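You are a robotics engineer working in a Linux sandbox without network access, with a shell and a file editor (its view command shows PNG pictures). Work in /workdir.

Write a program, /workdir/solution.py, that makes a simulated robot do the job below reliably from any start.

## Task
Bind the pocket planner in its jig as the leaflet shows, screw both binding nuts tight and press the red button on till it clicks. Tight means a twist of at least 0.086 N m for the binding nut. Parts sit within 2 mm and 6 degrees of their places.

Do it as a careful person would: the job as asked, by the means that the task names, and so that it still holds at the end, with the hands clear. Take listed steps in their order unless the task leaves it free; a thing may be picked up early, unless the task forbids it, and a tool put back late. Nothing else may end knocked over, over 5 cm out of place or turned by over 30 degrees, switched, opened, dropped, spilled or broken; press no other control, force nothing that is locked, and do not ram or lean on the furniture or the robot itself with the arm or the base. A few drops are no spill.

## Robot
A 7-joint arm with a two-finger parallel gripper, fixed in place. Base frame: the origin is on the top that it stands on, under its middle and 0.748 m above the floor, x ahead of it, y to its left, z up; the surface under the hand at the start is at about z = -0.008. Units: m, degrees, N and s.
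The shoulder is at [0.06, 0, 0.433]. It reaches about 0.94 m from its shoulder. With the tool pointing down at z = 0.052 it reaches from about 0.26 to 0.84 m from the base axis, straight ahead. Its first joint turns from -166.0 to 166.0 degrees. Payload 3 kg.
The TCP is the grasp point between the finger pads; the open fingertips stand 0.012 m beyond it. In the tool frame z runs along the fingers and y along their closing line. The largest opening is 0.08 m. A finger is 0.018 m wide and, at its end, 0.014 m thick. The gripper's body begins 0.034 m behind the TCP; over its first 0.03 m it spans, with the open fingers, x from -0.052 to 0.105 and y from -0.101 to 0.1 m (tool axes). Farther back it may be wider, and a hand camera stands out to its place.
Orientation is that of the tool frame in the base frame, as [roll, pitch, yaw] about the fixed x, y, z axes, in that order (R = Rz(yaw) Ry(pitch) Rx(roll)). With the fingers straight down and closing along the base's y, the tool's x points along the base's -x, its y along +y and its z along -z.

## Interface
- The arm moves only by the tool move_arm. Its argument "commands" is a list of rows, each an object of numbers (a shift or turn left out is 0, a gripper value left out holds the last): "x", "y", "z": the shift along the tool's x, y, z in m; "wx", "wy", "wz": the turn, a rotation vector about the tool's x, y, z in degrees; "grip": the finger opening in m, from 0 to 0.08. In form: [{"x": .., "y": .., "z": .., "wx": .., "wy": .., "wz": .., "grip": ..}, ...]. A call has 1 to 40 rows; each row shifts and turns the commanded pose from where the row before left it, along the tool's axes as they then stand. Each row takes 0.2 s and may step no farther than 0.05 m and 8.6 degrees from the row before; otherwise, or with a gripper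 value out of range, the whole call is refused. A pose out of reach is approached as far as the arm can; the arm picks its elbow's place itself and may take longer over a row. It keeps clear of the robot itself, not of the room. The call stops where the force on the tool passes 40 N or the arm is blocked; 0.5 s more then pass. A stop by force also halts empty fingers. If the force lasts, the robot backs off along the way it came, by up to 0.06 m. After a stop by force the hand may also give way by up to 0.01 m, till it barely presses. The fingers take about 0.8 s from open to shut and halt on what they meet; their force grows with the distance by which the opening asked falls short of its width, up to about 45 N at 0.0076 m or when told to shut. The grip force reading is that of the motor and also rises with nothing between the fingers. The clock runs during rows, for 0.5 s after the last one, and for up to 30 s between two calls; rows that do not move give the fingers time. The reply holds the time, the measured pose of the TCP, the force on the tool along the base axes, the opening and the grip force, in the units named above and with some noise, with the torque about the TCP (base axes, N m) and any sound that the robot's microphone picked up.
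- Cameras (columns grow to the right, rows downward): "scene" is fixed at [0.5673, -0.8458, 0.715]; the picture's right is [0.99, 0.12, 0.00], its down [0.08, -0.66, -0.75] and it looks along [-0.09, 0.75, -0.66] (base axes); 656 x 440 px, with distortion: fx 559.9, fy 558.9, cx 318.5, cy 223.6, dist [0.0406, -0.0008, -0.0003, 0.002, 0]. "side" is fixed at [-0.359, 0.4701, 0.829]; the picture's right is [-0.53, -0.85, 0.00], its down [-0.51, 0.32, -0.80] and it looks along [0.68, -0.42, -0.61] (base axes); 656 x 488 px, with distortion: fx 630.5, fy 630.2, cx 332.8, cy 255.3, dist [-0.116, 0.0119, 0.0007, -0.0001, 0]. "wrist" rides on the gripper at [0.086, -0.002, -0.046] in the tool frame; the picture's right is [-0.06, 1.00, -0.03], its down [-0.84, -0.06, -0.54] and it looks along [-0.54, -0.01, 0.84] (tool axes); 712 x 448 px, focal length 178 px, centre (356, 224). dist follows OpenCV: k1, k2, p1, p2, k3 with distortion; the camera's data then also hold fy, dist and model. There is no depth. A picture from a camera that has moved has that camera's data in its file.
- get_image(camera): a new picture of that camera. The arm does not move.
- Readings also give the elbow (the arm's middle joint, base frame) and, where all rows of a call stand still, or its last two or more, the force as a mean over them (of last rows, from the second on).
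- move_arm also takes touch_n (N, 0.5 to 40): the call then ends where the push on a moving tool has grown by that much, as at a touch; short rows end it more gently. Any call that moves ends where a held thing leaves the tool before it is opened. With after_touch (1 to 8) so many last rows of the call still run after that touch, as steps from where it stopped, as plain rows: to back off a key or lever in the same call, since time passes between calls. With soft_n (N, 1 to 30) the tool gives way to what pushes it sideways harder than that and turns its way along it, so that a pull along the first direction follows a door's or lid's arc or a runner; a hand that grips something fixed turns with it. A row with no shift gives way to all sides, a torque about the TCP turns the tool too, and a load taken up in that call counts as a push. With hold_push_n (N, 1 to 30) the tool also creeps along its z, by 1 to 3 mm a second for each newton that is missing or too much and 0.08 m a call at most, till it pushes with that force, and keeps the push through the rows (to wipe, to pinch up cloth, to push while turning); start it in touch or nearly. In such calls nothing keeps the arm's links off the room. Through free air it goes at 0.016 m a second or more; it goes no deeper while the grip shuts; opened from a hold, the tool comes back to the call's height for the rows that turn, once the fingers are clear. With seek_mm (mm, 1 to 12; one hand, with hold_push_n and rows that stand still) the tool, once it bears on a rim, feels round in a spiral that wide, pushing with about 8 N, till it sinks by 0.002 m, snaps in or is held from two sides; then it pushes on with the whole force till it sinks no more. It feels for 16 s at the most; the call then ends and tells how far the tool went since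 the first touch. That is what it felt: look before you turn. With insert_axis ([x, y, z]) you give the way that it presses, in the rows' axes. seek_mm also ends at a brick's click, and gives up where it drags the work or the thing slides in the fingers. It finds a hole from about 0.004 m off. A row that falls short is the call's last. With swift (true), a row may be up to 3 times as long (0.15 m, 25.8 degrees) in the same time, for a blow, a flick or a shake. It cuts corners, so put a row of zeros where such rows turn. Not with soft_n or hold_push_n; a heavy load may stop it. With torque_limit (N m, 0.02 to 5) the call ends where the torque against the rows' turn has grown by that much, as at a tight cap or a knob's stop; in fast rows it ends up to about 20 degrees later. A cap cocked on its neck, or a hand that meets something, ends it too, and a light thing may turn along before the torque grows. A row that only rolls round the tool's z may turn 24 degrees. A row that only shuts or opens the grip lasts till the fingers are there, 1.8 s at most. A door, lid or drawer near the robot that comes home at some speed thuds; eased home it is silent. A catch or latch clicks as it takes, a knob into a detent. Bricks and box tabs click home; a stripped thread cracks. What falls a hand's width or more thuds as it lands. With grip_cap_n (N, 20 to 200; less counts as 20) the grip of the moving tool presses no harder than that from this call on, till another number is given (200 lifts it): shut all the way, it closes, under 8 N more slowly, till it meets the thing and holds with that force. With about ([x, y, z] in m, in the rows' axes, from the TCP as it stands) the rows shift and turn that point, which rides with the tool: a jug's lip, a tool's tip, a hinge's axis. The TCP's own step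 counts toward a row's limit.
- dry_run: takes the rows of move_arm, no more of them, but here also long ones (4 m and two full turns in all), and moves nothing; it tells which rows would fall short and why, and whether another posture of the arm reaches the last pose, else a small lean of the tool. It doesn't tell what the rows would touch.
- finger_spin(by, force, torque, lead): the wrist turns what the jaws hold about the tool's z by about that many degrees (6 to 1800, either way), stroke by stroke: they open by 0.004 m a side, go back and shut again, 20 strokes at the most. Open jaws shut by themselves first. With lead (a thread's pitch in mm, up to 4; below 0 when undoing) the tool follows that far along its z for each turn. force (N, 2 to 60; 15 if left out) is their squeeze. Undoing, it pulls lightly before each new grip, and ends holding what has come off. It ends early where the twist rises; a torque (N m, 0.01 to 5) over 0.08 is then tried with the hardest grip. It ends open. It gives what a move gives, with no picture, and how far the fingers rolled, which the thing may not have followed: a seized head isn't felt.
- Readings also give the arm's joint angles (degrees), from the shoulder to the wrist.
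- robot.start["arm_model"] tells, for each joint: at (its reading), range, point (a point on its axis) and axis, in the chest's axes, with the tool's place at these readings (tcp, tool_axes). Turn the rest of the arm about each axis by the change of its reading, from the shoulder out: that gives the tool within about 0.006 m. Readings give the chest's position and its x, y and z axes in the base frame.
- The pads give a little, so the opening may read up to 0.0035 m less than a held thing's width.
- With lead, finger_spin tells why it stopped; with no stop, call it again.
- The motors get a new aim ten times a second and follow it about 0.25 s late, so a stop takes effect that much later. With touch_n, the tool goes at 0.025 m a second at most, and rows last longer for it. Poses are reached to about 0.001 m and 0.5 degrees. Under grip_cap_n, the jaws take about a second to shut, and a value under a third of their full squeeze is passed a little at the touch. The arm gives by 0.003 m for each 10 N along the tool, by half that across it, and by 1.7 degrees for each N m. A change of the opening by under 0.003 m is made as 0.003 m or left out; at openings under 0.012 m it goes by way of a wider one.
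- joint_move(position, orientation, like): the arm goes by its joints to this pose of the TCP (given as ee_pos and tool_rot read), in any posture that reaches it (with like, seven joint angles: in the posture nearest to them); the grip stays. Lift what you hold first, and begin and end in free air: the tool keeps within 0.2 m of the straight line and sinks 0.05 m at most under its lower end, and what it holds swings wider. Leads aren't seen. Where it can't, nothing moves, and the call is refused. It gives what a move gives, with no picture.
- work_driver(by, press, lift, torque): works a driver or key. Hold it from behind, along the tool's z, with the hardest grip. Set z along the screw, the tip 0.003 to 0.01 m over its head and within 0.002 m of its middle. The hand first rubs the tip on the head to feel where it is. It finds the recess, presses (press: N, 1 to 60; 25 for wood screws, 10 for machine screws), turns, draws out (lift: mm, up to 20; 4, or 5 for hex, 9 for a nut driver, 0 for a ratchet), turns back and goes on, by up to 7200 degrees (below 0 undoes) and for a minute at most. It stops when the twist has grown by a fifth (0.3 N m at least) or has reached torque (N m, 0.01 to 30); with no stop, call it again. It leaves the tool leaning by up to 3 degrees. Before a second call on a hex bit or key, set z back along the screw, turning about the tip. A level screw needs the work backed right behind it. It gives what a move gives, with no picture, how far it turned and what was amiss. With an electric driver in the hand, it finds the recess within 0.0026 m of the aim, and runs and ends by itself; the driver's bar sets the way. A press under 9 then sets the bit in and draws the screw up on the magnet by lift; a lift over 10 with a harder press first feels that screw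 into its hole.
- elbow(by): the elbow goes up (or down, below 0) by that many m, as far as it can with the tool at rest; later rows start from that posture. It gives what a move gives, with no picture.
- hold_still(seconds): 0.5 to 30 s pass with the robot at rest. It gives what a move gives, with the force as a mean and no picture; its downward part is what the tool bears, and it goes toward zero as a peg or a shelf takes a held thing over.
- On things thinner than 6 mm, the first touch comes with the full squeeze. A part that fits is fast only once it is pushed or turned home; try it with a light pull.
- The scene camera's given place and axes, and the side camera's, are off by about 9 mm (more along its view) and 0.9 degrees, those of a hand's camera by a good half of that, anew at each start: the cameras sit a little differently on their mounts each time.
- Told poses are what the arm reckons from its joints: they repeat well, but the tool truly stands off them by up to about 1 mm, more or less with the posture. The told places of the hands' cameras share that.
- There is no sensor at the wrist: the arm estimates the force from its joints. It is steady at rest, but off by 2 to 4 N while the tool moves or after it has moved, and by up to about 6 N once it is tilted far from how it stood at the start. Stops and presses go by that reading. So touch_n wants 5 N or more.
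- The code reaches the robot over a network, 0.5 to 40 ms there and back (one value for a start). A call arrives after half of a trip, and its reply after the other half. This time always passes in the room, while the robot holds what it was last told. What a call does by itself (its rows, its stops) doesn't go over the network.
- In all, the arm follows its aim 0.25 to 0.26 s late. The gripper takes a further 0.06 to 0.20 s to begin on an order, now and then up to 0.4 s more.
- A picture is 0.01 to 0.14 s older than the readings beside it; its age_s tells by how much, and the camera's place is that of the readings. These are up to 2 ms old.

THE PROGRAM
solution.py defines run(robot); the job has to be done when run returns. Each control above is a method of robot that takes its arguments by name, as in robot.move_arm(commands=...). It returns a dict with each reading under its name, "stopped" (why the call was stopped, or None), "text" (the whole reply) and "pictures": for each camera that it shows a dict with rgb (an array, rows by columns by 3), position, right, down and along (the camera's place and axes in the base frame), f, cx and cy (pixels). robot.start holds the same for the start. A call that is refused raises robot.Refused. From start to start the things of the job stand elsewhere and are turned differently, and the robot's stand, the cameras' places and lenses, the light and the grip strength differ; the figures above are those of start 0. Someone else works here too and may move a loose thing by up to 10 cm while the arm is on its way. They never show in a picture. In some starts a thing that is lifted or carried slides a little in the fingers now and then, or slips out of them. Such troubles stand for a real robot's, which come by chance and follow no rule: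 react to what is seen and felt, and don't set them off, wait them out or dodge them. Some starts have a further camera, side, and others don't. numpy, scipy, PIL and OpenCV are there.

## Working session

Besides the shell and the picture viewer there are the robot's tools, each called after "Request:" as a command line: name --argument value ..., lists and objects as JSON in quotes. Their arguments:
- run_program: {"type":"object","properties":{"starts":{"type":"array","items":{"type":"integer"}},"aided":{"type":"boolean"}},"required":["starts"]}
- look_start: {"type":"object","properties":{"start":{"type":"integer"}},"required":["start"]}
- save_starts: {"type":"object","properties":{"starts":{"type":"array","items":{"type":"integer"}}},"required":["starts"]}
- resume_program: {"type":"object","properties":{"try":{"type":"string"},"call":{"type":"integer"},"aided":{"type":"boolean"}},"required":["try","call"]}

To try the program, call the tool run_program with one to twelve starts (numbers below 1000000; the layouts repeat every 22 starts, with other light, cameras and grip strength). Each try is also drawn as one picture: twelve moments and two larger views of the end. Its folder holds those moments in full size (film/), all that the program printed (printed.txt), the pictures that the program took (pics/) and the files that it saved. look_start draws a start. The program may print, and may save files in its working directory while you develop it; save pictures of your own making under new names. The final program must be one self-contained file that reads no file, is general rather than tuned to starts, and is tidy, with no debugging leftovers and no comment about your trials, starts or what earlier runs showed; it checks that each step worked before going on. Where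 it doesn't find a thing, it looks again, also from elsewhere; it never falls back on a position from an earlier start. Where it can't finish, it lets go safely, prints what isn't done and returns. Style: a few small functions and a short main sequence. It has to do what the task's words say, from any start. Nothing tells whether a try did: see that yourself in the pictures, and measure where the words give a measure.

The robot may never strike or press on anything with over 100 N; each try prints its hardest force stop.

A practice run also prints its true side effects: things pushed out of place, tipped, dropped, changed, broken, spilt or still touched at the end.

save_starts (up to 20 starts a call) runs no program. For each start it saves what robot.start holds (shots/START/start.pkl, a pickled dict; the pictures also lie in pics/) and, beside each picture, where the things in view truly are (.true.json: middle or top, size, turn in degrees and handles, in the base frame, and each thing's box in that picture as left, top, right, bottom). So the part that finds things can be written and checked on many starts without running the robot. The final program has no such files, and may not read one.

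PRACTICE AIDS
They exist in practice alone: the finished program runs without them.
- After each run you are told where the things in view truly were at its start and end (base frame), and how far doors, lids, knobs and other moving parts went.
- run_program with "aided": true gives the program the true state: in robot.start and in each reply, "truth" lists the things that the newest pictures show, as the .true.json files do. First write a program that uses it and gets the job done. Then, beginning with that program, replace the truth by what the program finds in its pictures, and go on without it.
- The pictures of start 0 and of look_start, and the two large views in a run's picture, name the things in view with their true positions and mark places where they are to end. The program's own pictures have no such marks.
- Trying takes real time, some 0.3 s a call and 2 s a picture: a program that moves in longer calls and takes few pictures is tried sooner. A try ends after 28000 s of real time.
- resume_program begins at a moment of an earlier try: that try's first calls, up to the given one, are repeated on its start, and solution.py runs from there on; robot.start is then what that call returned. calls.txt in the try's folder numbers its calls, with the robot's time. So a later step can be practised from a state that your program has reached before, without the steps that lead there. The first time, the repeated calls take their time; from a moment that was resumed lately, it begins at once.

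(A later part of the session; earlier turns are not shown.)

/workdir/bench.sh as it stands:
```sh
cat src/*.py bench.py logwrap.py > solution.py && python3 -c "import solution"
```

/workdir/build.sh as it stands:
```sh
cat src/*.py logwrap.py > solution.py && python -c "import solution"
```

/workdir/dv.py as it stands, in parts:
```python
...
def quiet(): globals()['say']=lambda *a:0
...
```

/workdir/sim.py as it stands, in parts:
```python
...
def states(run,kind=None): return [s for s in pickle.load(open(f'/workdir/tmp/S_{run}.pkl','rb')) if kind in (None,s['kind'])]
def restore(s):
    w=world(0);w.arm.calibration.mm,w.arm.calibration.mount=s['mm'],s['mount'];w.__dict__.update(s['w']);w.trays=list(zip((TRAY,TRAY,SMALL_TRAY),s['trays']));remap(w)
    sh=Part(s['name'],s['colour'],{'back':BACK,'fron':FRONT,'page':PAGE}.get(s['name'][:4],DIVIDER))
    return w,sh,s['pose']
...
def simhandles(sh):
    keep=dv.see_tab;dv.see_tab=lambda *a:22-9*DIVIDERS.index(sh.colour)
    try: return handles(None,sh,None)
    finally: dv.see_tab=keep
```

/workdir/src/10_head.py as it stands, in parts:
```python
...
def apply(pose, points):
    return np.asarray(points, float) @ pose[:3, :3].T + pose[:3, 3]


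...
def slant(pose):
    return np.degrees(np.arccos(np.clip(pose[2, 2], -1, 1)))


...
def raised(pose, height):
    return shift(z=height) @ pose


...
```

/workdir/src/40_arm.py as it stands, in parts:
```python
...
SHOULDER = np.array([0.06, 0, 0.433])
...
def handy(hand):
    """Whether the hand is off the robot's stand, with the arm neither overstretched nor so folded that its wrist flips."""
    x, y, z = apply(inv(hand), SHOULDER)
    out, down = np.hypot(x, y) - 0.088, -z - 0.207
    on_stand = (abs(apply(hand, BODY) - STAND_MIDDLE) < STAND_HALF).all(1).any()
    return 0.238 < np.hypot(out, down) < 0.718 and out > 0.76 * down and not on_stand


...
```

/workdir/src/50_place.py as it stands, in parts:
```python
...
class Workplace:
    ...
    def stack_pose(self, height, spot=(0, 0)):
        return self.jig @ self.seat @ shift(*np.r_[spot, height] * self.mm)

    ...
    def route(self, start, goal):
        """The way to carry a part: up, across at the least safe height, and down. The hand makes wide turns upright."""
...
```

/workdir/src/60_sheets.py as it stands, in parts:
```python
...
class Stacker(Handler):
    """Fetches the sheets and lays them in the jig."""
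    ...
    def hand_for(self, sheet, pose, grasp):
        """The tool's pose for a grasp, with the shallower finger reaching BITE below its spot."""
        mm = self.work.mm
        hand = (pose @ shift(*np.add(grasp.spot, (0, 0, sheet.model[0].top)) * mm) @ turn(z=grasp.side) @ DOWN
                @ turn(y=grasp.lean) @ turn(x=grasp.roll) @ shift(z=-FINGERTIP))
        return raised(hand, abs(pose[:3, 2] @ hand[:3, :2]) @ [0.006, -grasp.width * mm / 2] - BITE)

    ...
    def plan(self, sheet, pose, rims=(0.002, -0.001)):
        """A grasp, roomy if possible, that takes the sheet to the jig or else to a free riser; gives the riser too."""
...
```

```bash
cd /workdir && cat src/60_sheets*
```

```text
# ---------------------------------------------------------------- stacking the sheets

# A grasp pinches a width at a spot (in the sheet's millimetres, z from its face), with the hand at three angles.
Grasp = namedtuple("Grasp", "spot width side lean roll")
MARGIN, BITE, AISLE = 0.008, 0.0035, 112


def grasps(stances, rolls):
    """Ways to pinch a sheet across its width, the plainest first. A stance is an offset and a lean toward one end."""
    ways = {(side, end * offset, -end * lean * side // 90, sign * roll)
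            for side, (offset, lean), roll, end, sign in product((-90, 90), stances, rolls, (1, -1), (1, -1))}
    ways = sorted(ways, key=lambda way: (way[0] / 180 + abs(np.array(way[1:])) @ [0.09, 0.14, 0.5], way))
    return [Grasp((0, offset, 0), 56, side, lean, roll) for side, offset, lean, roll in ways]


def handles(view, sheet, pose):
    """Ways to pinch a sheet by a post, by its stud or by its tab."""
    if sheet.model is BACK:
        ways = product((0, 20, -20, 40, -40, 55), range(-180, 180, 45), POSTS)
        return [Grasp((*post, 18), 5, side, lean, 0) for lean, side, post in ways]
    if sheet.model is FRONT:
        return [Grasp((*STUD, 2.5), 6, side, 0, 0) for side in range(-90, 270, 30)]
    ways = product((0, 10, 20), (0, 4, -4), (-90, 90)) if sheet.model is DIVIDER else ()
    return [Grasp((see_tab(view, pose), -60.5, 0), 11, side, -lean * side // 90, roll) for lean, roll, side in ways]


NEAT_STANCES = [(0, 0), (12, 0), (23, 0), (23, 10), (23, 20)]
NEAT_GRASPS = grasps(NEAT_STANCES, (0, 4, 8))
ROUGH_GRASPS = grasps(NEAT_STANCES + [(42, 0), (42, 10), (42, 20), (42, 35)], (0, 4, 8, 13))
DITHER = np.array([(0, 0), (0, 0), (1, 0), (-0.5, 0.9), (-0.5, -0.9), (0, 0), (-1, 0), (0.5, 0.9), (0.5, -0.9),
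                   (1.5, 0.9), (-1.5, 0.9), (0, -1.7), (0, 1.7), (1.5, -0.9), (-1.5, -0.9)]) * 0.0007


class Handler:
    """What the handling of all parts has in common."""

    def __init__(self, work):
        self.work, self.arm, self.origin, self.blocked = work, work.arm, None, []

    def span(self, width):
        """The opening with which the fingers go round something of this width."""
        return width * self.work.mm + MARGIN

    def pinch(self, part, hand, narrowest, widest):
        """Go down to the pose by feel and shut the fingers on a part; false if they are blocked."""
        if self.arm.try_move(hand @ shift(z=-0.012), step=0.005, rest=2, touch_n=9):
            self.arm.feel(hand)
        if self.arm.pose[2, 3] - hand[2, 3] > 0.0028:
            say('    blocked', (self.arm.pose[2, 3] - hand[2, 3]) * 1e3)
            self.blocked.append(hand)
            self.arm.try_move(hand @ shift(z=-0.03))
            return False
        self.origin = self.arm.aim
        if not narrowest < self.arm.grip(0) / self.work.mm < widest:
            self.blocked.append(hand)
            self.arm.grip(widest * self.work.mm)
            raise Trouble(f"the fingers missed the {part.name}")
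        self.blocked.clear()
        return True

    def look_down(self, part, held):
        """Measure the held part and the jig, going higher if the jig isn't where it was."""
        for rise in 0.05, 0.12, None:
            view = self.arm.look()
            held = self.see_held(view, part, held)
            if self.work.see_jig(view):
                return held
            if rise:
                self.work.carry(hand_at(place(self.arm.aim) + [0, 0, rise], heading(self.arm.aim), 150 * rise))
        raise Trouble("the jig is not to be seen")

    def put_down(self, hand):
        if apart(self.arm.aim, hand) > 0.003:
            self.work.carry(raised(hand, 0.012))
        self.arm.feel(hand)
        self.release()

    def release(self):
        self.arm.grip(self.arm.reply["opening"] + MARGIN)
        self.arm.try_move(raised(self.arm.aim, 0.045), step=0.02)

    def let_go(self):
        """Lay what is still held back where it came from, or else on what is below it."""
        for back in True, False:
            with suppress(Trouble):
                if self.arm.holds():
                    self.put_down(self.origin if back and self.origin is not None else raised(self.arm.aim, -0.2))
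        self.arm.grip(max(self.arm.reply["opening"], 0.025))

    def persist(self, part, attempt, done):
        """Repeat an attempt until it is found done; a lost part is sought first where the hand last had it."""
        for _ in range(6):
            try:
                say('==', part.name)
                self.origin = None
                attempt()
            except Trouble as trouble:
                say('TROUBLE', trouble)
                print(f"{part.name}: {trouble}")
                self.let_go()
            last = level_at(self.arm.pose, self.work.desk + 0.03)
            if done():
                return
            if self.origin is not None:
                self.work.loose.insert(0, (part.colour, last))
        raise Trouble(f"the {part.name} is not in its place")


class Stacker(Handler):
    """Fetches the sheets and lays them in the jig."""

    def __init__(self, work):
        super().__init__(work)
        self.handles, self.dragged, self.homes, self.slid, self.tops = [], [], [], set(), {0: np.inf}

    def recognise(self, view, sheet, expected):
        """The pose of a sheet of this kind near where it is expected, be it level or leaning on something."""
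        work, fits = self.work, []
        others = [pose for colour, pose in work.loose if pose is not expected and colour != "cover" and work.on_riser(pose)]

        def alike(pose):
            tint, patchy = sheet_tint(view, pose)
            return patchy < 0.3 and sheet.colour in work.colours_of(tint) and all(apart(pose, other) > 0.01 for other in others)

        planes = [levelled(expected)] + [level_at(expected, work.desk + z) for z in np.arange(6) * 0.014]
        planes += [level_at(expected, work.desk + 0.02) @ turn(z=heading(work.jig) + yaw) @ turn(y=tilt) @ shift(z=z)
                   for z, tilt, yaw in product((0, 0.02, -0.02, 0.04, -0.04), (22, 45), range(0, 360, 45))]
        for number, plane in enumerate(planes):
            guesses = [expected] * (number == 0) + search(view, PAGE, plane, 0.12, 8)
            for guess in islice(filter(alike, guesses), 3):
                rough = max((fit([view], sheet.model[:1], guess @ turn(*tilt), tilt=15, reach=8)
                             for tilt in ((0, 0), (14, 0), (-14, 0), (0, 14), (0, -14))), key=quality)
                found = max((fit([view], sheet.model, pose, tilt=10) for pose in both_ways([rough.pose])), key=quality)
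                if found.body > 0.55 and found.detail > 0.45 and quality(found) > 1.2 and alike(found.pose):
                    fits.append((quality(found) - 4 * apart(found.pose, expected), found.pose))
            if any(score > 1.55 - 0.012 * number for score, _ in fits):
                break
        say('    recognise', number, sorted({(int(s * 20) * 5, int(apart(p, expected) * 200) * 5, int(slant(p) / 5) * 5) for s, p in fits})[::-1][:3])
        return max(fits, key=lambda entry: entry[0])[1] if fits else None

    def measure(self, view, sheet, expected):
        """The sheet's pose, or None; one that has moved is confirmed in two more views. Maps the ground round it."""
        work, views = self.work, [view]
        if (pose := self.recognise(view, sheet, expected)) is None:
            return None
        if not work.on_riser(pose) or apart(pose, expected) > 0.015:
            views = work.two_views(pose) + views
            guesses = both_ways([pose] + [raised(levelled(pose), z) for z in (0, -0.006, 0.006)])
            found = max((fit(views, sheet.model, guess, tilt=15, reach=8) for guess in guesses), key=quality)
            say('    measure', err(found.pose, pose), found.body, found.detail)
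            if quality(found) < 1.15:
                return None
            pose = found.pose
        taken = min(work.loose, key=lambda entry: (entry[0] != sheet.colour, apart(entry[1], pose)))
        work.loose = [entry for entry in work.loose if entry is not taken]
        work.see_ground([view.without([(sheet.model, pose)]) for view in views])
        self.handles = handles(views[0], sheet, pose)
        return pose

    def find(self, sheet):
        """Look for a sheet where its kind was last seen, and over the whole desk if it isn't there."""
        work = self.work
        self.arm.grip(0.08)
        last = [entry for entry in work.loose if entry[0] == sheet.colour][:1]
        for swing, side in (0, 60), (10, -60), (None, 120):
            for expected in [pose for colour, pose in work.loose if colour == sheet.colour]:
                for yaw in None, azimuth(expected) + side:
                    if (pose := self.measure(work.view_of(expected, yaw), sheet, expected)) is not None:
                        return pose
            if swing is not None:
                seen = work.sheets_in(work.overview(swing))
                work.loose = [(colour, found.pose) for found, tint in seen for colour in work.colours_of(tint)] + last
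        raise Trouble(f"the {sheet.name} is not to be seen")

    def hand_for(self, sheet, pose, grasp):
        """The tool's pose for a grasp, with the shallower finger reaching BITE below its spot."""
        mm = self.work.mm
        hand = (pose @ shift(*np.add(grasp.spot, (0, 0, sheet.model[0].top)) * mm) @ turn(z=grasp.side) @ DOWN
                @ turn(y=grasp.lean) @ turn(x=grasp.roll) @ shift(z=-FINGERTIP))
        return raised(hand, abs(pose[:3, 2] @ hand[:3, :2]) @ [0.006, -grasp.width * mm / 2] - BITE)

    def bites(self, sheet, pose, grasp, hand):
        """Whether what the sheet lies on lets the fingers down far enough."""
        corners = np.vstack([prism_corners(prism) for prism in sheet.model]) * self.work.mm
        lifted = self.work.ground.gaps(pose, corners[:4]).min() > 0.004
        floor = apply(pose, corners)[:, 2].min() - 0.007 * lifted
        bite = BITE + apply(hand, fingers(self.span(grasp.width)))[..., 2].min() - floor
        return bite > (0.0022 if grasp.roll else 0.0012) and apply(inv(hand) @ pose, corners)[:, 2].min() > -0.036

    def plan(self, sheet, pose, rims=(0.002, -0.001)):
        """A grasp, roomy if possible, that takes the sheet to the jig or else to a free riser; gives the riser too."""
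        work, free = self.work, both_ways(self.work.free_risers())
        neat = [grasp for grasp in NEAT_GRASPS if abs(grasp.roll) < 5 or work.stack < 10]
        for (choices, risers), rim in product(((neat, [None]), (ROUGH_GRASPS + self.handles, free)), rims):
            for grasp in choices:
                hand, opening = self.hand_for(sheet, pose, grasp), self.span(grasp.width)
                if (all(apart(hand, other) > 0.03 for other in self.blocked) and work.has_room(hand, opening, rim)
                        and self.bites(sheet, pose, grasp, hand) and work.can_reach(hand)):
                    for riser in risers:
                        goal = (work.stack_pose(work.stack) if riser is None else riser) @ inv(pose) @ hand
                        at_ease = riser is not None or handy(goal @ turn(0.6 * grasp.roll, 0.6 * grasp.lean))
                        if at_ease and work.has_room(goal, opening) and work.can_carry(hand, goal):
                            say('  plan', grasp, rim * 1e3, 'r', distance(pose), 'tilt', np.degrees(pose[2, :2]), 'z', (pose[2, 3] - self.work.desk) / self.work.mm, '' if riser is None else 'ROUGH')
                            return grasp, riser
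        return None

    def pick(self, sheet, pose, grasp):
        """Pinch the sheet after a last look at it; gives its pose in the tool's frame, or None if blocked."""
        hand = self.hand_for(sheet, pose, grasp)
        self.work.visit(hand @ shift(*place(inv(hand) @ backed(hand, 0.045)) * [1, 0, 1]))
        self.arm.grip(self.span(grasp.width))
        found = fit([self.arm.look()], sheet.model, pose, rise=0.002, tilt=2)
        say('    hover', err(found.pose, pose), found.body, found.detail)
        if found.body < 0.6:
            self.blocked.append(hand)
        elif self.pinch(sheet, self.hand_for(sheet, found.pose, grasp), 0.88 * grasp.width - 3.4, grasp.width + 6):
            return inv(self.arm.pose) @ found.pose
        return None

    def make_room(self, pose):
        """Slide a tray or the jig away from a sheet that lies between them; false if that is of no use."""
        work, tops = self.work, self.work.tops()
        sides = [int(apart(tops[1], pose) < apart(tops[0], pose)), 2]
        across = [(inv(tops[side]) @ pose)[0, 3] / work.mm for side in sides]
        gaps = np.abs(across) - (132.5, 60)
        for side, x in zip(sides, across) if gaps[0] > -28 and gaps.sum() < AISLE - 10 else ():
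            pull = -np.sign(x) * min(AISLE - gaps.sum(), 40)
            if side not in self.slid and abs(x) > 55 and work.drag(tops[side], Drag((0, 0), (pull, 0)), 10):
                say('  drag room', side, pull, gaps)
                self.slid.add(side)
                self.dragged.clear()
                work.note_slide(side, tops[side] @ shift(pull * work.mm))
                return True
        return False

    def way_out(self, sheet, pose):
        """The first drag toward a place where the sheet can be pinched; not one that has been to no avail."""
        work = self.work
        vain = [drag for drag, start in self.dragged if in_vain(drag, start, pose)]

        def possible(drag):
            return (all(norm(unit(np.r_[drag.pull, drag.spin]) - unit(np.r_[other.pull, other.spin])) > 0.1 for other in vain)
                    and (sheet.model is not BACK or drag.press[0] > 0 or not drag.press[1])
                    and any(work.strokes(raised(pose, sheet.model[0].top * work.mm), drag)))

        for rim in 0.004, 0.001:
            for goal, drag in chain(work.ground.swivels(pose, possible), islice(work.ground.drags(pose, possible), 400)):
                if (drag.spin or apart(goal, pose) > 0.009 * max(len(vain), 1)) and self.plan(sheet, goal, [rim]):
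                    say('  drag', tuple(drag), 'to', err(goal, levelled(pose)), 'tilt', np.degrees(pose[2, :2]), 'z', (pose[2, 3] - self.work.desk) / self.work.mm)
                    self.dragged.append((drag, pose))
                    return drag
        self.blocked.clear()
        self.dragged.clear()
        raise Trouble(f"the {sheet.name} is hemmed in")

    def free(self, sheet, pose):
        """Make room round a sheet that can't be pinched, or drag it to where there is some."""
        self.homes = self.homes or self.work.tops()
        if not self.make_room(pose):
            self.work.drag(raised(pose, sheet.model[0].top * self.work.mm), self.way_out(sheet, pose))

    def tidy(self):
        """Slide the jig and the trays back to where they stood before a sheet was freed."""
        work = self.work
        for side, (top, home) in reversed(list(enumerate(zip(work.tops(), self.homes)))):
            if apart(top, home) > 0.015 and work.drag(top, Drag((0, 0), place(inv(top) @ home)[:2] / work.mm), 10):
                say('  drag home', side, err(home, top))
                work.note_slide(side, home)
        self.homes, self.slid = [], set()

    def see_held(self, view, sheet, held):
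        """Measure anew how the sheet sits in the fingers, and blot it out of the view."""
        hand = self.arm.pose
        found = fit([view], sheet.model, hand @ held, tilt=5)
        for slide, dip in product((0, 0.008, -0.008), (0, 12, -12, 24, -24)) if found.body < 0.8 else ():
            other = fit([view], sheet.model, hand @ shift(slide) @ turn(y=dip) @ held, tilt=15, reach=12)
            edge_on = (inv(other.pose) @ view.pose)[2, 3] < 0.016
            if other.body > max(found.body + 0.1, 0.75) and abs(other.pose[:3, 0] @ hand[:3, 1]) > 0.96 and not edge_on:
                found = other
        say('    held', err(inv(hand) @ found.pose, held), found.body, found.detail)
        if found.body < 0.4:
            raise Trouble(f"the {sheet.name} is not seen in the fingers")
        for prism in slab(28, 59, 0, sheet.model[0].top), *sheet.model:
            view.paint(view.hidden, apply(found.pose, prism_corners(prism) * self.work.mm), 5)
        return inv(hand) @ found.pose

    def fetch(self, sheet):
        """Get the sheet into a neat grasp; if it lies awkwardly, by way of a free riser or after dragging it."""
        work = self.work
        for _ in range(8):
            pose = self.find(sheet)
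            work.loose.insert(0, (sheet.colour, pose))
            grasp, riser = self.plan(sheet, pose) or (None, None)
            if grasp is None:
                self.free(sheet, pose)
            elif (held := self.pick(sheet, pose, grasp)) is not None:
                work.loose.pop(0)
                if riser is None:
                    return held
                self.arm.move(raised(self.arm.aim, 0.012), backed(self.arm.aim, 0.035))
                self.put_down(riser @ inv(self.see_held(self.arm.look(), sheet, held)))
                work.loose.insert(0, (sheet.colour, riser))
        raise Trouble(f"the {sheet.name} can't be taken")

    def line_up(self, sheet, held, height, dither):
        """Hold the sheet level and exactly over its place; gives how it sits in the fingers."""
        for _ in range(4):
            self.arm.settle(shift(*dither) @ self.work.stack_pose(height) @ inv(held))
            held = self.look_down(sheet, held)
            miss = inv(shift(*dither) @ self.work.stack_pose(height)) @ self.arm.pose @ held
            say('    lined', err(miss, np.eye(4)))
            if norm(place(miss)[:2]) < 0.0005 and norm(rotvec(miss)) < 1:
                break
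        return held

    def lower(self, held):
        """Lower the sheet to the stack, easing it past the guides and the posts' shoulders; false if it is blocked."""
        work, arm = self.work, self.arm
        tips = apply(arm.pose, fingers(arm.reply["opening"])[:, ::4].reshape(-1, 3))[:, 2].min()
        bottom = min((arm.pose @ held)[2, 3], tips if work.stack else tips + 0.007)
        goal = raised(arm.aim, work.stack_pose(work.stack + 0.3)[2, 3] - bottom)
        for _ in range(5):
            arm.feel(goal)
            left, height = arm.pose[2, 3] - goal[2, 3], work.height_of(arm.pose @ held)
            say('    lower left', left * 1e3, 'height', height)
            if left < (0.0023 if work.stack else 0.0008) and height < POST_SHOULDER - 1.1:
                return True
            if height > POST_TOP - 4:
                return False
            arm.stir(raised(goal, max(left - 0.001, 0)))
        return left < 0.0023

    def lay(self, sheet, held):
        """Carry the sheet to the jig and lower it between the guides or onto the posts."""
        entry = POST_TOP if self.work.stack else GUIDE_TOP
        self.work.carry(self.work.stack_pose(60) @ inv(held))
        held = self.look_down(sheet, held)
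        self.work.carry(self.work.stack_pose(60) @ inv(held))
        for dither in DITHER:
            held = self.line_up(sheet, held, entry + 4, dither)
            above = self.arm.aim
            if self.lower(held):
                held = self.see_held(self.arm.look(), sheet, held)
                miss = inv(self.work.stack_pose(self.work.stack)) @ self.arm.pose @ held
                say('    down', err(miss, np.eye(4)))
                if slant(miss) < (3 if self.work.stack else 1.7):
                    return self.release()
            self.arm.move(raised(self.arm.aim, above[2, 3] - self.arm.aim[2, 3]), step=0.005)
        raise Trouble(f"the {sheet.name} does not go into its place")

    def check(self, sheet):
        """Whether the sheet lies flat in its place; notes where the posts stand in the jig."""
        work, top = self.work, self.work.stack + sheet.model[0].top
        view = work.view_of(work.jig, heading(work.jig) - 90)
        work.see_jig(view)
        found = fit([view], sheet.model, work.stack_pose(work.stack), tilt=5, reach=4)
        miss = inv(work.stack_pose(work.stack)) @ found.pose
        standing = fit([view], posts(top), work.stack_pose(0), rise=0, reach=2)
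        say('    check', err(miss, np.eye(4)), found.body, found.detail, np.sort([norm(t - sheet_tint(view, found.pose)[0]) for t in work.tints.values()])[:2], 'posts', err(standing.pose, work.jig)[[0, 1, 5]], standing.body, standing.detail)
        tint = self.tops[top] = sheet_tint(view, found.pose)[0]
        say('    change', norm(tint - self.tops[work.stack]))
        if found.body < 0.78 or norm(place(miss)[:2]) > 0.004 or abs(heading(miss)) > 3:
            return False
        if sheet.colour not in work.colours_of(tint) or norm(tint - self.tops[work.stack]) < 0.25:
            return False
        if top < 24 and standing.detail > 0.45 and apart(standing.pose, work.jig) < 0.0013:
            change, trust = inv(work.stack_pose(0)) @ standing.pose, 0.4 if work.stack else 1
            work.seat = work.seat @ shift(*trust * place(change)) @ turn(z=trust * heading(change))
        if miss[2, 3] < 0.002 and slant(miss) < 2:
            return True
        spot = work.stack_pose(top) @ shift(-0.012)
        felt = work.touch(place(spot), heading(self.arm.aim), rubs=1) - spot[2, 3]
        say('    tamp', felt * 1e3)
        return felt < 0.0015

    def add(self, sheet):
        self.persist(sheet, lambda: self.lay(sheet, self.fetch(sheet)), lambda: self.check(sheet))
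        self.work.stack += sheet.model[0].top
        self.tidy()
```

```bash
cd /workdir && cat src/70_fittings* src/90_main* logwrap.py bench.py
```

```text
# ---------------------------------------------------------------- the nuts and the button

SEARCH_SPOTS = [(0, -0.16), (-0.15, -0.12), (0.15, -0.12), (-0.15, 0), (0.15, 0), (0, 0), (0, -0.28), (-0.3, -0.1), (0.3, -0.1)]
TIPPING_SPOT, PINCH_HEIGHT = (10, -30), 0.002


class Fitter(Handler):
    """Fetches the nuts and the button and fixes them on the stack."""

    def __init__(self, work):
        super().__init__(work)
        self.opening = self.span(17)

    def seek(self, spot):
        """Look at a spot from two sides and note the loose fittings round it; gives the views."""
        work = self.work
        views = work.two_views(spot)
        seen = see_fittings(views, [level_at(spot, work.desk + z * work.mm) for z in (7, 15, 25, 68)], 0.14)
        work.loose = [(colour, pose) for colour, pose in seen if (inv(work.leaflet) @ pose)[2, 3] > 0.008
                      and pose[2, 3] > work.desk - 0.008
                      and all(apart(pose, work.stack_pose(0, other)) > 0.008 for other in work.fitted)
                      ] + [entry for entry in work.loose if apart(entry[1], spot) > 0.1]
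        return views

    def find(self, part):
        """The pose of a loose fitting as seen from close by."""
        work = self.work
        self.arm.grip(0.08)
        spots = [pose for colour, pose in work.loose if colour == part.colour]
        for spot in spots + [work.jig @ shift(x, y) for x, y in SEARCH_SPOTS]:
            for _ in range(3):
                views = self.seek(spot)
                near = [pose for colour, pose in work.loose if colour == part.colour]
                if not near:
                    break
                pose = min(near, key=lambda other: apart(other, spot) > 0.02)
                if apart(pose, spot) < 0.02:
                    say('  found', place(pose) * 1e3, slant(pose), (pose[2, 3] - work.desk) * 1e3)
                    work.loose = [entry for entry in work.loose if entry[1] is not pose]
                    work.see_ground(views)
                    return pose
                spot = pose
        raise Trouble(f"the {part.name} is not to be seen")

    def grasps(self, pose):
        """Poses of the tool that pinch a fitting's rim with the fingertips just over what it lies on."""
        lying = abs(pose[2, 2]) < 0.5
        floor = middle(pose)[2] - 0.0083 if lying else min(pose[2, 3], apply(pose, (0, 0, 0.01))[2])
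        yaw = bearing(pose[:3, 2]) if lying else heading(self.work.trays[2][1]) + 90
        leans = (-20, -10, 0, 12, 25) if slant(pose) > 45 else (0, 10, -7, 20)
        ways = product(leans, (0, 0.004, -0.004, 0.0065, -0.0065), sorted([*range(-75, 90, 15), 88], key=abs), (0, 180))
        for lean, offset, skew, flip in sorted(ways, key=lambda way: (abs(way[1]) > 0.005, lying * min(way[2] % 90, -way[2] % 90))):
            hand = hand_at([*middle(pose)[:2], floor + 0.008], yaw + skew + flip, lean) @ shift(offset, 0, -0.006)
            yield hand @ shift(z=apply(hand, fingers(0))[..., 2].min() - floor - PINCH_HEIGHT)

    def goals(self, held, spot):
        """Poses of the tool that hold the fitting upright over a spot, or else that tip it over on the cover."""
        work, yaws = self.work, heading(self.work.jig) - 90 + np.array([0, 30, -30, 60, -60, 90, -90, 135, -135])
        tip = (bearing((-held[2, 2], held[0, 2])) + 135) % 360 - 135
        if abs(tip) < 35:
            hands = [hand_at((0, 0, 0), yaw, tip) for yaw in yaws]
            return [shift(*place(work.stack_pose(POST_TOP + 4, spot)) - place(hand @ held)) @ hand for hand in hands]
        skewed = abs(held[1, 2]) > 0.2
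        leans = [tip + rest + short for rest, short in product((-90, 90) if skewed else (0, -90, 90), (0, -10, -18))]
        hands = [hand_at((0, 0, 0), yaw, lean) for lean, yaw in product(leans, yaws) if -35 < lean < 75]
        target, corners = place(work.stack_pose(work.stack, TIPPING_SPOT)), fingers(0).reshape(-1, 3)
        corners = np.vstack([corners, apply(held, prism_corners(rod((0, 0), 7, 0, 10)) * work.mm)])
        return [shift(*target - [*middle(hand @ held)[:2], apply(hand, corners)[:, 2].min()]) @ hand for hand in hands]

    def plan(self, pose, spot):
        """The roomiest grasp with which the arm can take the fitting on, and the goals that go with it."""
        work = self.work
        for rim, hand in product((0.003, 0.001, -0.001, -0.003), self.grasps(pose)):
            tried = any(apart(hand, other) < 0.003 and norm(rotvec(inv(hand) @ other)) % 155 < 25 for other in self.blocked)
            if not tried and work.has_room(raised(hand, -PINCH_HEIGHT), self.opening, rim):
                goals = [goal for goal in self.goals(inv(hand) @ pose, spot) if work.has_room(goal, self.opening)]
                if goals and work.can_reach(hand) and any(work.can_carry(hand, goal) for goal in goals):
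                    say('  plan', rim * 1e3, heading(hand) - heading(work.trays[2][1]), 180 - slant(hand), middle(inv(hand) @ pose)[0] * 1e3)
                    return hand, goals
        self.blocked.clear()
        raise Trouble("there is no room for the fingers")

    def pick(self, part, pose, hand):
        """Feel for what the fitting lies on and pinch it just above that; gives its pose in the tool's frame, or None."""
        arm = self.arm
        self.work.visit(backed(hand, 0.07))
        arm.grip(self.opening)
        arm.settle(raised(hand, 0.035))
        touched = not arm.feel(raised(hand, -PINCH_HEIGHT - 0.003))
        higher = (arm.pose[2, 3] + PINCH_HEIGHT - hand[2, 3]) * touched
        say('    floor', touched, higher * 1e3)
        if higher > 0.0035:
            self.blocked.append(hand)
            arm.try_move(raised(hand, 0.05), step=0.01)
            return None
        hand, pose = raised(hand, higher), raised(pose, higher)
        if not self.pinch(part, hand, 5, 21):
            return None
        held = inv(arm.pose) @ pose
        return shift(y=-middle(held)[1]) @ held

    def see_held(self, view, part, held):
        """Measure whether the fitting has slid in the fingers; gives how it sits now."""
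        found = fit([view], part.model, self.arm.pose @ held, rise=0.0003)
        slide = (inv(self.arm.pose) @ found.pose - held)[0, 3]
        say('    held', place(held) * 1e3, place(inv(self.arm.pose) @ found.pose) * 1e3, found.whole, distinctness([view], part.model, found.pose))
        return shift(slide) @ held if found.whole > 0.5 and abs(slide) > 0.0015 else held

    def fetch(self, part, spot):
        """Bring the fitting upright over a spot of the stack; one that lies otherwise is tipped over first."""
        work = self.work
        for _ in range(10):
            pose = self.find(part)
            work.loose.insert(0, (part.colour, pose))
            hand, goals = self.plan(pose, spot)
            held = self.pick(part, pose, hand)
            if held is None:
                continue
            work.loose.pop(0)
            self.arm.move(raised(self.arm.aim, 0.04), step=0.02)
            goal = next((goal for goal in goals if self.arm.reaches(*work.route(self.arm.aim, goal))), None)
            if goal is None:
                self.blocked.append(hand)
                raise Trouble(f"the {part.name} can't be carried like this")
            say('  goal', heading(goal) - heading(work.jig), 180 - slant(goal))
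            work.carry(raised(goal, 0.015))
            before, held = work.jig, self.look_down(part, held)
            goal = work.jig @ inv(before) @ goal
            if slant(pose) < 45:
                return goal, held
            self.put_down(raised(goal, -0.002))
            work.loose.insert(0, (part.colour, goal @ held))
        raise Trouble(f"the {part.name} can't be taken")

    def mount(self, part, spot, top):
        """Set the fitting loosely on the post or stud that has its top at this height."""
        work, arm = self.work, self.arm
        goal, held = self.fetch(part, spot)
        for dither in 3 * DITHER[1:5]:
            goal = shift(*dither) @ shift(*place(work.stack_pose(top + 3, spot)) - place(goal @ held)) @ goal
            arm.settle(goal)
            for stirs in range(3):
                if stirs:
                    arm.stir(raised(goal, arm.pose[2, 3] - goal[2, 3] - 0.001))
                arm.feel(raised(goal, -0.012))
                sunk = top - work.height_of(arm.pose @ held)
                say('    mount', sunk, arm.reply["ft_force"], err(arm.pose, goal))
                if sunk > 1.2:
                    return self.release()
            arm.move(raised(goal, 0.008), step=0.005)
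            held = self.look_down(part, held)
        raise Trouble(f"the {part.name} does not go on")

    def sits(self, part, spot):
        """Whether the fitting is seen on its post or stud."""
        work = self.work
        self.arm.grip(0.08)
        view = work.view_of(work.jig, heading(work.jig) - 90)
        work.see_jig(view)
        found = fit([view], part.model, work.stack_pose(work.stack + 3, spot), rise=0.003)
        say('    sits', err(found.pose, work.stack_pose(work.stack, spot))[:3], found.whole, distinctness([view], part.model, found.pose))
        return distinctness([view], part.model, found.pose) > 0.7 and apart(found.pose, work.stack_pose(0, spot)) < 0.003

    def proud(self, part, spot):
        """By how many millimetres the fitting is felt to stand off the cover."""
        top = self.work.stack_pose(self.work.stack + part.model[-1].top, spot)
        gap = (self.work.touch(place(top), heading(self.work.jig) - 90) - top[2, 3]) / self.work.mm
        say('    proud', gap)
        return gap

    def tighten(self, post):
        """Spin a nut down its post; true if it stopped at the torque, down on the cover."""
        work, arm = self.work, self.arm
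        gap = self.proud(NUT, post)
        hand = hand_at(place(work.stack_pose(work.stack + gap + 2.5, post)) + [0, 0, FINGERTIP], heading(work.jig) - 90)
        arm.grip(self.opening)
        arm.settle(hand)
        tight = any(arm.spin(1800, 0.12) for _ in range(6)) and arm.spin(90, 0.14)
        arm.move(raised(arm.aim, 0.05), step=0.02)
        return tight and self.proud(NUT, post) < 1.5

    def press(self, spot):
        """Press on the button with the shut fingertips, harder and harder; true if it clicked."""
        work, arm = self.work, self.arm
        hand = hand_at(place(work.stack_pose(work.stack + 9, spot)) + [0, 0, FINGERTIP], heading(work.jig) - 90)
        arm.grip(0)
        arm.move(raised(hand, 0.05), raised(hand, 0.012))
        arm.feel(raised(hand, -0.002))
        for _ in range(16):
            if arm.clicks or arm.reply["ft_force"][2] > 33:
                break
            arm.try_move(raised(arm.aim, -0.001), rest=2)
            say('    press', arm.reply["ft_force"], work.height_of(arm.pose))
        arm.move(raised(hand, 0.06), step=0.02)
        return arm.clicks > 0

    def fix(self, part, spot, top, fasten):
        """Set a fitting on its spot and fasten it."""
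        self.arm.clicks = 0
        for _ in range(3):
            if not self.sits(part, spot):
                self.persist(part, lambda: self.mount(part, spot, top), lambda: self.sits(part, spot))
            if fasten(spot):
                return self.work.fitted.append(spot)
        raise Trouble(f"the {part.name} is not fast")


# ---------------------------------------------------------------- the job

def steps(work, order):
    """The names and actions of the job's steps, for this order of the dividers."""
    stacker, fitter = Stacker(work), Fitter(work)
    sheets = [Part("back cover", "cover", BACK)]
    for colour in order:
        sheets += [Part("page block", "page", PAGE), Part(f"{colour} divider", colour, DIVIDER)]
    for sheet in sheets + [Part("front cover", "cover", FRONT)]:
        yield sheet.name, partial(stacker.add, sheet)
    for post in POSTS:
        yield NUT.name, partial(fitter.fix, NUT, post, POST_TOP, fitter.tighten)
    yield BUTTON.name, partial(fitter.fix, BUTTON, STUD, STUD_TOP, fitter.press)


def run(robot):
    arm = Arm(robot)
    work, to_do = Workplace(arm), [("the whole job", None)]
    try:
        to_do = list(steps(work, work.survey()))
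        while to_do:
            to_do[0][1]()
            to_do.pop(0)
            say('STATE' if len(to_do) == 3 else 'st', repr([a.tolist() for a in (work.jig, work.leaflet, work.seat, work.arm.calibration.mount)] + [float(work.mm), work.stack]))
        print("The planner is bound.")
    except (Trouble, robot.Refused) as trouble:
        print(f"Stopped, because {trouble}. Not done:", ", ".join(name for name, _ in to_do))
    with suppress(Trouble, robot.Refused):
        arm.grip(max(arm.reply["opening"], 0.03))
        arm.move(raised(arm.aim, 0.04), aloft(raised(arm.aim, 0.04)))


# ---- development logging (not part of the final program)
import pickle as _pk, traceback as _tb, time as _tm
_T0, _CAP = [0], 100 * 60
class _Abort(Exception): pass
np.set_printoptions(suppress=True, linewidth=200, precision=2)
_LOG, _TXT = [], []
def say(*a):
    if a[0] in ('==', 'TROUBLE', 'GIVEUP', '  drag', 'END'): a += ('@%.1fm cpu %.1fm' % ((_tm.time() - _T0[0]) / 60, _tm.process_time() / 60),)
    _TXT.append('[%d] ' % len(_LOG) + ' '.join('%.4g' % x if isinstance(x, float) else str(x) for x in a))
class _Spy:
    def __init__(s, r):
        s.r, s.start, s.Refused = r, r.start, r.Refused
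        _LOG.append(('start', {}, r.start))
    def __getattr__(s, n):
        def f(**k):
            if _tm.time() - _T0[0] > _CAP or _tm.process_time() > _CAP or len(_LOG) > 3000: raise _Abort('time cap')
            o = getattr(s.r, n)(**k); _LOG.append((n, k, o))
            if o.get('stopped'): say('   STOP', n, o['stopped'][:150], o.get('ft_force'))
            if o.get('heard'): say('   SOUND', o['heard'])
            return o
        return f
def truth_now(name, near=(0, 0, 0)):
    for n, k, o in reversed(_LOG):
        c = [t for t in o.get('truth') or [] if t['name'] == name]
        if c: return min(c, key=lambda t: norm(np.array(t['centre']) - near))
_run = run
def run(robot):
    _LOG.clear(); _TXT.clear(); _T0[0] = _tm.time()
    try: _run(_Spy(robot))
    except Exception: say(_tb.format_exc()); print(_tb.format_exc()[-300:])
    say('END')
    open('log.txt', 'w').write('\n'.join(_TXT) + '\n'); _pk.dump(_LOG, open('log.pkl', 'wb'))
def err(a, b):
    d = inv(b) @ a; return np.r_[place(d) * 1e3, rotvec(d)]


# ---- drop bench (development only): lets each part fall once on its way
_rng, _dropped = np.random.default_rng(), set()
_carry, _persist = Workplace.carry, Handler.persist
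def _bench_persist(self, part, attempt, done):
    self.work.armed = _rng.random() < (0.5 if part.model is PAGE else 1)
    try: _persist(self, part, attempt, done)
    except Trouble as t:
        say('GIVEUP', t)
        raise
def _bench_carry(self, goal):
    if getattr(self, 'armed', 0) and apart(goal, self.jig) < 0.06:
        self.armed, arm = False, self.arm
        rows = arm.rows(self.route(arm.aim, goal), 0.04, 8)[:-1]
        k = int(_rng.integers(3, max(len(rows) - 1, 4)))
        rows = rows[:k + 2]; rows[min(k, len(rows) - 1)]['grip'] = min(arm.reply['opening'] + 0.01, 0.08)
        for first in range(0, len(rows), 40): arm.send(rows[first:first + 40])
        arm.aim = arm.pose
        say('DROP', apply(inv(self.jig), place(arm.pose)) * 1e3)
        raise Trouble('dropped')
    _carry(self, goal)
Workplace.carry, Handler.persist = _bench_carry, _bench_persist
print = lambda *a: None
```

```bash
cd /workdir && sh build.sh && python3 lint.py; cat sim.py tmp/s1.py; grep -n "fell short\|plan" runs/037_start103/log.txt | tail -12
```

```text
unused truth_now
no attr Handler see_held 1204
"""offline planning on the surveyed layouts (reach by handy only)"""
from dv import *
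import dv
W=pickle.load(open('/workdir/tmp/W.pkl','rb'))
def world(s):
    class A:
        calibration=Calibration();aim=hand_at((.5,0,.3),180)
        def reaches(*g): return True
    w=Workplace(A);A.calibration.mm,w.jig,w.leaflet,loose,T=W[s];w.trays=list(zip((TRAY,TRAY,SMALL_TRAY),T))
    tops=[levelled(p@shift(*np.r_[r,16]*w.mm)) for p in T[:2] for r in RISERS]
    w.loose=[(c,raised(levelled(p),tops[0][2,3]-p[2,3]) if min(apart(p,t) for t in tops)<.015 else p) for c,p in loose]
    w.can_carry=w.can_reach=lambda *a:True
    return w
def remap(w): w.map_ground()
def parts(w):
    P=[Part("back cover","cover",BACK)]
    for c in DIVIDERS: P+=[Part("page block","page",PAGE),Part(c,c,DIVIDER)]
    for sh in P+[Part("front cover","cover",FRONT)]:
        E=[e for e in w.loose if e[0]==sh.colour]
        e=min(E,key=lambda e:apart(e[1],w.trays[0][1]@shift(.09,-.12))) if sh.model is BACK else E[0]
        w.loose=[o for o in w.loose if o is not e];remap(w)
        yield sh,e[1]
        w.stack+=sh.model[0].top
def rest(w,pose,pull=(0,0),carve=True):
    lows=w.ground.lows(pose if carve else raised(levelled(pose),.2));i,j=np.array(pull)//CELL+CELLS;t=lows[:,i,j].argmin();a,b=np.degrees(np.arctan(TILTS[t]))
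    return levelled(pose)@shift(*np.r_[pull,lows[t,i,j]]*w.mm+[0,0,.2*(not carve)])@turn(b,-a)
def solve(w,sh,pose):
    st=Stacker(w);out=[];st.handles=simhandles(sh)
    for k in range(8):
        p=st.plan(sh,pose)
        if p: return out,p,pose
        w.drag=lambda f,d,n:any(w.strokes(f,d));w.two_views=w.view_of=w.see_jig=lambda *a:0;w.see_ground=lambda v:w.map_ground();st.homes=st.homes or w.tops();w.st=st
        if st.make_room(pose):
            out.append('room');pose=rest(w,pose);continue
        try: d=st.way_out(sh,pose)
        except Trouble: return out,None,pose
        out.append(tuple(d));pose=spun(pose,d.spin) if d.spin else rest(w,pose,d.pull)
    return out,None,pose
def states(run,kind=None): return [s for s in pickle.load(open(f'/workdir/tmp/S_{run}.pkl','rb')) if kind in (None,s['kind'])]
def restore(s):
    w=world(0);w.arm.calibration.mm,w.arm.calibration.mount=s['mm'],s['mount'];w.__dict__.update(s['w']);w.trays=list(zip((TRAY,TRAY,SMALL_TRAY),s['trays']));remap(w)
    sh=Part(s['name'],s['colour'],{'back':BACK,'fron':FRONT,'page':PAGE}.get(s['name'][:4],DIVIDER))
    return w,sh,s['pose']
def topview(w,poses,R=.16):
    c=levelled(w.jig);c[:2,3]=place(poses[0])[:2];x,y=np.meshgrid(np.arange(-R,R,.001),np.arange(R,-R,-.001))
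    h=(c[2,3]-w.ground.gaps(c,np.dstack([x,y,0*x]))-w.desk)*5000;im=cv2.cvtColor(np.clip(h+30,0,255).astype(np.uint8),cv2.COLOR_GRAY2BGR)
    for k,p in enumerate(poses):
        q=apply(inv(c)@p,at_height(PAGE[0].outline,0)*w.mm);cv2.polylines(im,[np.c_[q[:,0]+R,R-q[:,1]].__mul__(1000).astype(np.int32)],True,(0,0,255) if k==0 else (0,200,0))
    return im
def simhandles(sh):
    keep=dv.see_tab;dv.see_tab=lambda *a:22-9*DIVIDERS.index(sh.colour)
    try: return handles(None,sh,None)
    finally: dv.see_tab=keep
from sim import *
from multiprocessing import Pool
cv2.setNumThreads(0);quiet()
def one(s):
    w=world(s);o='%d:'%s;t0=time.time()
    for sh,pose in parts(w):
        out,p,_=solve(w,sh,pose)
        if out or not p or p[1] is not None or p[0].roll: o+=' [%s r%.2f %s%s%s]'%(sh.name[:4],distance(pose),out or '',p and tuple(p[0]),'R' if p and p[1] is not None else '')
    return (o+' %.0fs'%(time.time()-t0)).replace(', ',',')
for r in Pool(2).imap(one,range(22)): print(r)
73:[159] TROUBLE the arm fell short @5.4m cpu 0.9m
81:[181]   plan Grasp(side=90, offset=0, lean=0, roll=-4) 2 r 0.4501 tilt [15.91 40.43] z 43.82 
83:[190] TROUBLE the arm fell short @6.0m cpu 1.0m
92:[212]   plan Grasp(side=-90, offset=23, lean=10, roll=0) 2 r 0.4529 tilt [13.78 39.27] z 47.58 
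111:[249]   plan Grasp(side=-90, offset=0, lean=0, roll=0) 4 r 0.3811 tilt [0.   5.99] z 14.71 
119:[267]   plan Grasp(side=90, offset=-42, lean=35, roll=-8) 4 r 0.37 tilt [-17.71   0.  ] z 12.75 ROUGH
127:[292]   plan Grasp(side=-90, offset=23, lean=0, roll=8) 4 r 0.3689 tilt [-17.71   0.  ] z 12.75 ROUGH
135:[318]   plan Grasp(side=-90, offset=-42, lean=-20, roll=4) 4 r 0.3751 tilt [-17.71   0.  ] z 12.75 ROUGH
143:[339]   plan Grasp(side=-90, offset=-42, lean=0, roll=0) 4 r 0.3601 tilt [-8.96  0.  ] z 4.712 ROUGH
151:[359]   plan Grasp(side=-90, offset=-42, lean=0, roll=0) 4 r 0.3599 tilt [-8.96  0.  ] z 4.712 ROUGH
159:[379]   plan Grasp(side=-90, offset=-42, lean=0, roll=0) 4 r 0.3586 tilt [-8.96  0.  ] z 4.712 ROUGH
167:[399]   plan Grasp(side=-90, offset=-42, lean=0, roll=0) 4 r 0.358 tilt [-8.96  0.  ] z 4.712 ROUGH
```

```bash
cd /workdir && export PYTHONPATH=$PYTHONPATH:. && cat dv.py | head -60; cat > tmp/u1.py <<'E'
from sim import *
quiet()
for s in states('037','pose'):
    if '103' in str(s.get('run')) and slant(s['pose'])>30:
        w,sh,pose=restore(s);st=Stacker(w);st.handles=simhandles(sh)
        p=st.plan(sh,pose)
        if p:
            hand=st.hand_for(sh,pose,p[0]);goal=(w.stack_pose(w.stack) if p[1] is None else p[1])@inv(pose)@hand
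            print(s['run'],s.get('call'),p[0],[handy(h) for h in w.route(hand,goal)],[handy(h) for h in w.route(hand,raised(goal,.04))])
E
python3 tmp/u1.py
```

```text
"""offline helpers: loads src/*.py into this namespace"""
import glob,pickle,time,sys,json,os
for _f in sorted(glob.glob('/workdir/src/[0-8]*.py')): exec(compile(open(_f).read(),_f,'exec'))
say=print
np.set_printoptions(suppress=True,linewidth=200,precision=3)
def toolT(r):
    T=shift(*r['ee_pos']);T[:3,:3]=Rotation.from_euler('xyz',r['tool_rot'],degrees=True).as_matrix();return T
def hblocks(T,w):
    B=[[(x,s*(w/2+y),z) for x in(-.0095,.0095) for y,z in((0,.012),(.014,.012),(0,-.04),(.028,-.04))] for s in(1,-1)]
    B.append(list(product((-.03,.02),(-.1,.1),(-.033,-.04))))
    return [apply(T,b) for b in B]
def mkview(l,cal): return View(l[1]['pictures']['wrist'],cal,hblocks(toolT(l[0]),l[0]['opening']))
def overlay(v,items,k=2,box=None):
    im=cv2.resize(v.rgb[...,::-1],None,fx=k,fy=k,interpolation=cv2.INTER_CUBIC);U=[]
    for model,pose in items:
        P,Dn,db,nu=model_edges(v,model,pose)
        if not len(P): continue
        _,off,_=find_edges(v,P,Dn,1.5)
        for u,o,d in zip(v.pixels(P),off,db):
            U.append(u);cv2.circle(im,tuple(np.round(((u+.5)*k-.5)*16).astype(int)),12,(0,255,0) if abs(o)<.9+d else (255,0,255),-1,cv2.LINE_AA,4)
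    if box:
        c=(np.min(U,0)+np.max(U,0))/2*k if U else np.array(im.shape[1::-1])/2
        im=cv2.getRectSubPix(im,box,tuple(np.round(c)+.5))
    return im
def sheet(ims,cols,out='tmp/a.png'):
    h=max(i.shape[0] for i in ims);w=max(i.shape[1] for i in ims)
    ims=[np.pad(i,((0,h-i.shape[0]),(0,w-i.shape[1]),(0,0))) for i in ims];ims+=[ims[0]*0]*(-len(ims)%cols)
    cv2.imwrite(out,np.vstack([np.hstack(ims[i:i+cols]) for i in range(0,len(ims),cols)]))
def load(run):
    return pickle.load(open(sorted(glob.glob(f'/workdir/runs/{run}*'))[0]+'/log.pkl','rb'))
def lastpose(L,i):
    while 'ee_pos' not in L[i][2] or L[i][0]=='dry_run': i-=1
    return L[i][2]
def lview(L,i,cal):
    while L[i][0]!='get_image': i-=1
    v=mkview((lastpose(L,i),L[i][2]),cal);v.tool=toolT(lastpose(L,i));return v
def err(a,b):
    d=inv(b)@a; return np.r_[place(d)*1e3,rotvec(d)].round(2)
def state(run):
    st=eval([l for l in open(sorted(glob.glob(f'/workdir/runs/{run}*'))[0]+'/log.txt') if 'STATE' in l][0].split('STATE ')[1])
    c=Calibration();c.mount=np.array(st[3]);c.mm=st[4];return c,np.array(st[0])
def crop(v,p,k=5,w=56):
    u=v.pixels(np.array(p));im=cv2.resize(v.rgb[...,::-1],None,fx=k,fy=k,interpolation=cv2.INTER_CUBIC)
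    return cv2.getRectSubPix(im,(w*k,w*k),tuple(np.round(u*k)+.5))
def calwork(run):
    st=eval([l for l in open(f'/workdir/runs/{run}/log.txt') if '] CAL' in l][0].split('CAL ')[1])
    class A: calibration=Calibration()
    w=Workplace(A);w.jig,w.leaflet,w.seat,A.calibration.mount=map(np.array,st[:4]);A.calibration.mm=st[4];return w
def logidx(run,key): return [int(l[1:l.index(']')]) for l in open(f'/workdir/runs/{run}/log.txt') if l[0]=='[' and key in l]
def dwork(d):
    class A: calibration=Calibration()
    A.calibration.mm,A.calibration.mount=d['mm'],d['mount'];w=Workplace(A);w.jig=d['jig'];return w
def leaf(w,views):
    points = np.vstack([stereo_points(*pair) for pair in zip(views, views[1:])])
    points = points[(points[:, 2] > w.desk + 0.05) & (norm(points - place(w.jig), axis=1) < 0.5)]
    w.leaflet=leaning_plane(points, w.desk);return w.leaflet
def surveyed(run,L=None):
    """Workplace as after take_stock (jig pose re-fitted from the calibration views), and the 9 views"""
    L=L or load(run);run=os.path.basename(sorted(glob.glob(f'/workdir/runs/{run}*'))[0])
    st=eval([l for l in open(f'runs/{run}/log.txt') if '] st ' in l][0].split('] st ')[1])Traceback (most recent call last):
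  File "/workdir/tmp/u1.py", line 3, in <module>
    for s in states('037','pose'):
             ~~~~~~^^^^^^^^^^^^^^
  File "/workdir/sim.py", line 39, in states
    def states(run,kind=None): return [s for s in pickle.load(open(f'/workdir/tmp/S_{run}.pkl','rb')) if kind in (None,s['kind'])]
                                                              ~~~~^^^^^^^^^^^^^^^^^^^^^^^^^^^^^^^^^^
FileNotFoundError: [Errno 2] No such file or directory: '/workdir/tmp/S_037.pkl'
```

```bash
cd /workdir && export PYTHONPATH=$PYTHONPATH:. && ls tmp/S_* | head -3; cat > tmp/u1.py <<'E'
from sim import *
quiet()
for s in states('037_start103','pose'):
    if slant(s['pose'])>30:
        w,sh,pose=restore(s);st=Stacker(w);st.handles=simhandles(sh)
        p=st.plan(sh,pose)
        if p:
            hand=st.hand_for(sh,pose,p[0]);goal=(w.stack_pose(w.stack) if p[1] is None else p[1])@inv(pose)@hand
            def m(h):
                x,y,z=apply(inv(h),SHOULDER);return round((np.hypot(x,y)-.088)/(-z-.207),2)
            print(p[0],[(handy(h),m(h)) for h in w.route(hand,goal)])
E
python3 tmp/u1.py | sed 's/np.float64//g;s/np.//g'
```

```text
tmp/S_037_start103.pkl
tmp/S_037_start104.pkl
tmp/S_037_start106.pklTraceback (most recent call last):
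  File "/workdir/tmp/u1.py", line 11, in <module>
    print(p[0],[(handy(h),m(h)) for h in w.route(hand,goal)])
                                         ~~~~~~~^^^^^^^^^^^
  File "/workdir/src/50_place.py", line 250, in route
    if all(self.clear(pose) for pose in self.arm.path(way) if pose[2, 3] > height - 0.001):
                                        ^^^^^^^^^^^^^
AttributeError: type object 'A' has no attribute 'path'
```

```bash
cd /workdir && export PYTHONPATH=$PYTHONPATH:. && sed -i 's/        def reaches(\*g): return True/        def reaches(*g): return True\n        def path(g): return g/' sim.py && python3 tmp/u1.py | sed 's/np.float64//g;s/np.//g'
```

```text
Grasp(spot=(0, 0, 0), width=56, side=90, lean=0, roll=-4) [(True, (0.87)), (True, (0.93)), (True, (2.78)), (True, (3.05)), (True, (2.41)), (True, (1.86)), (True, (1.75))]
Grasp(spot=(0, 0, 0), width=56, side=90, lean=0, roll=-4) [(True, (0.88)), (True, (0.93)), (True, (2.79)), (True, (3.05)), (True, (2.41)), (True, (1.86)), (True, (1.75))]
Grasp(spot=(0, 0, 0), width=56, side=90, lean=0, roll=-4) [(True, (0.89)), (True, (0.95)), (True, (2.8)), (True, (3.05)), (True, (2.41)), (True, (1.86)), (True, (1.75))]
Grasp(spot=(0, 23, 0), width=56, side=-90, lean=10, roll=0) [(True, (0.8)), (True, (0.86)), (True, (3.18)), (True, (3.42)), (True, (7.49)), (True, (4.11)), (True, (3.72))]
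```

```bash
cd /workdir && sh bench.sh
```

```text
(no output)
```

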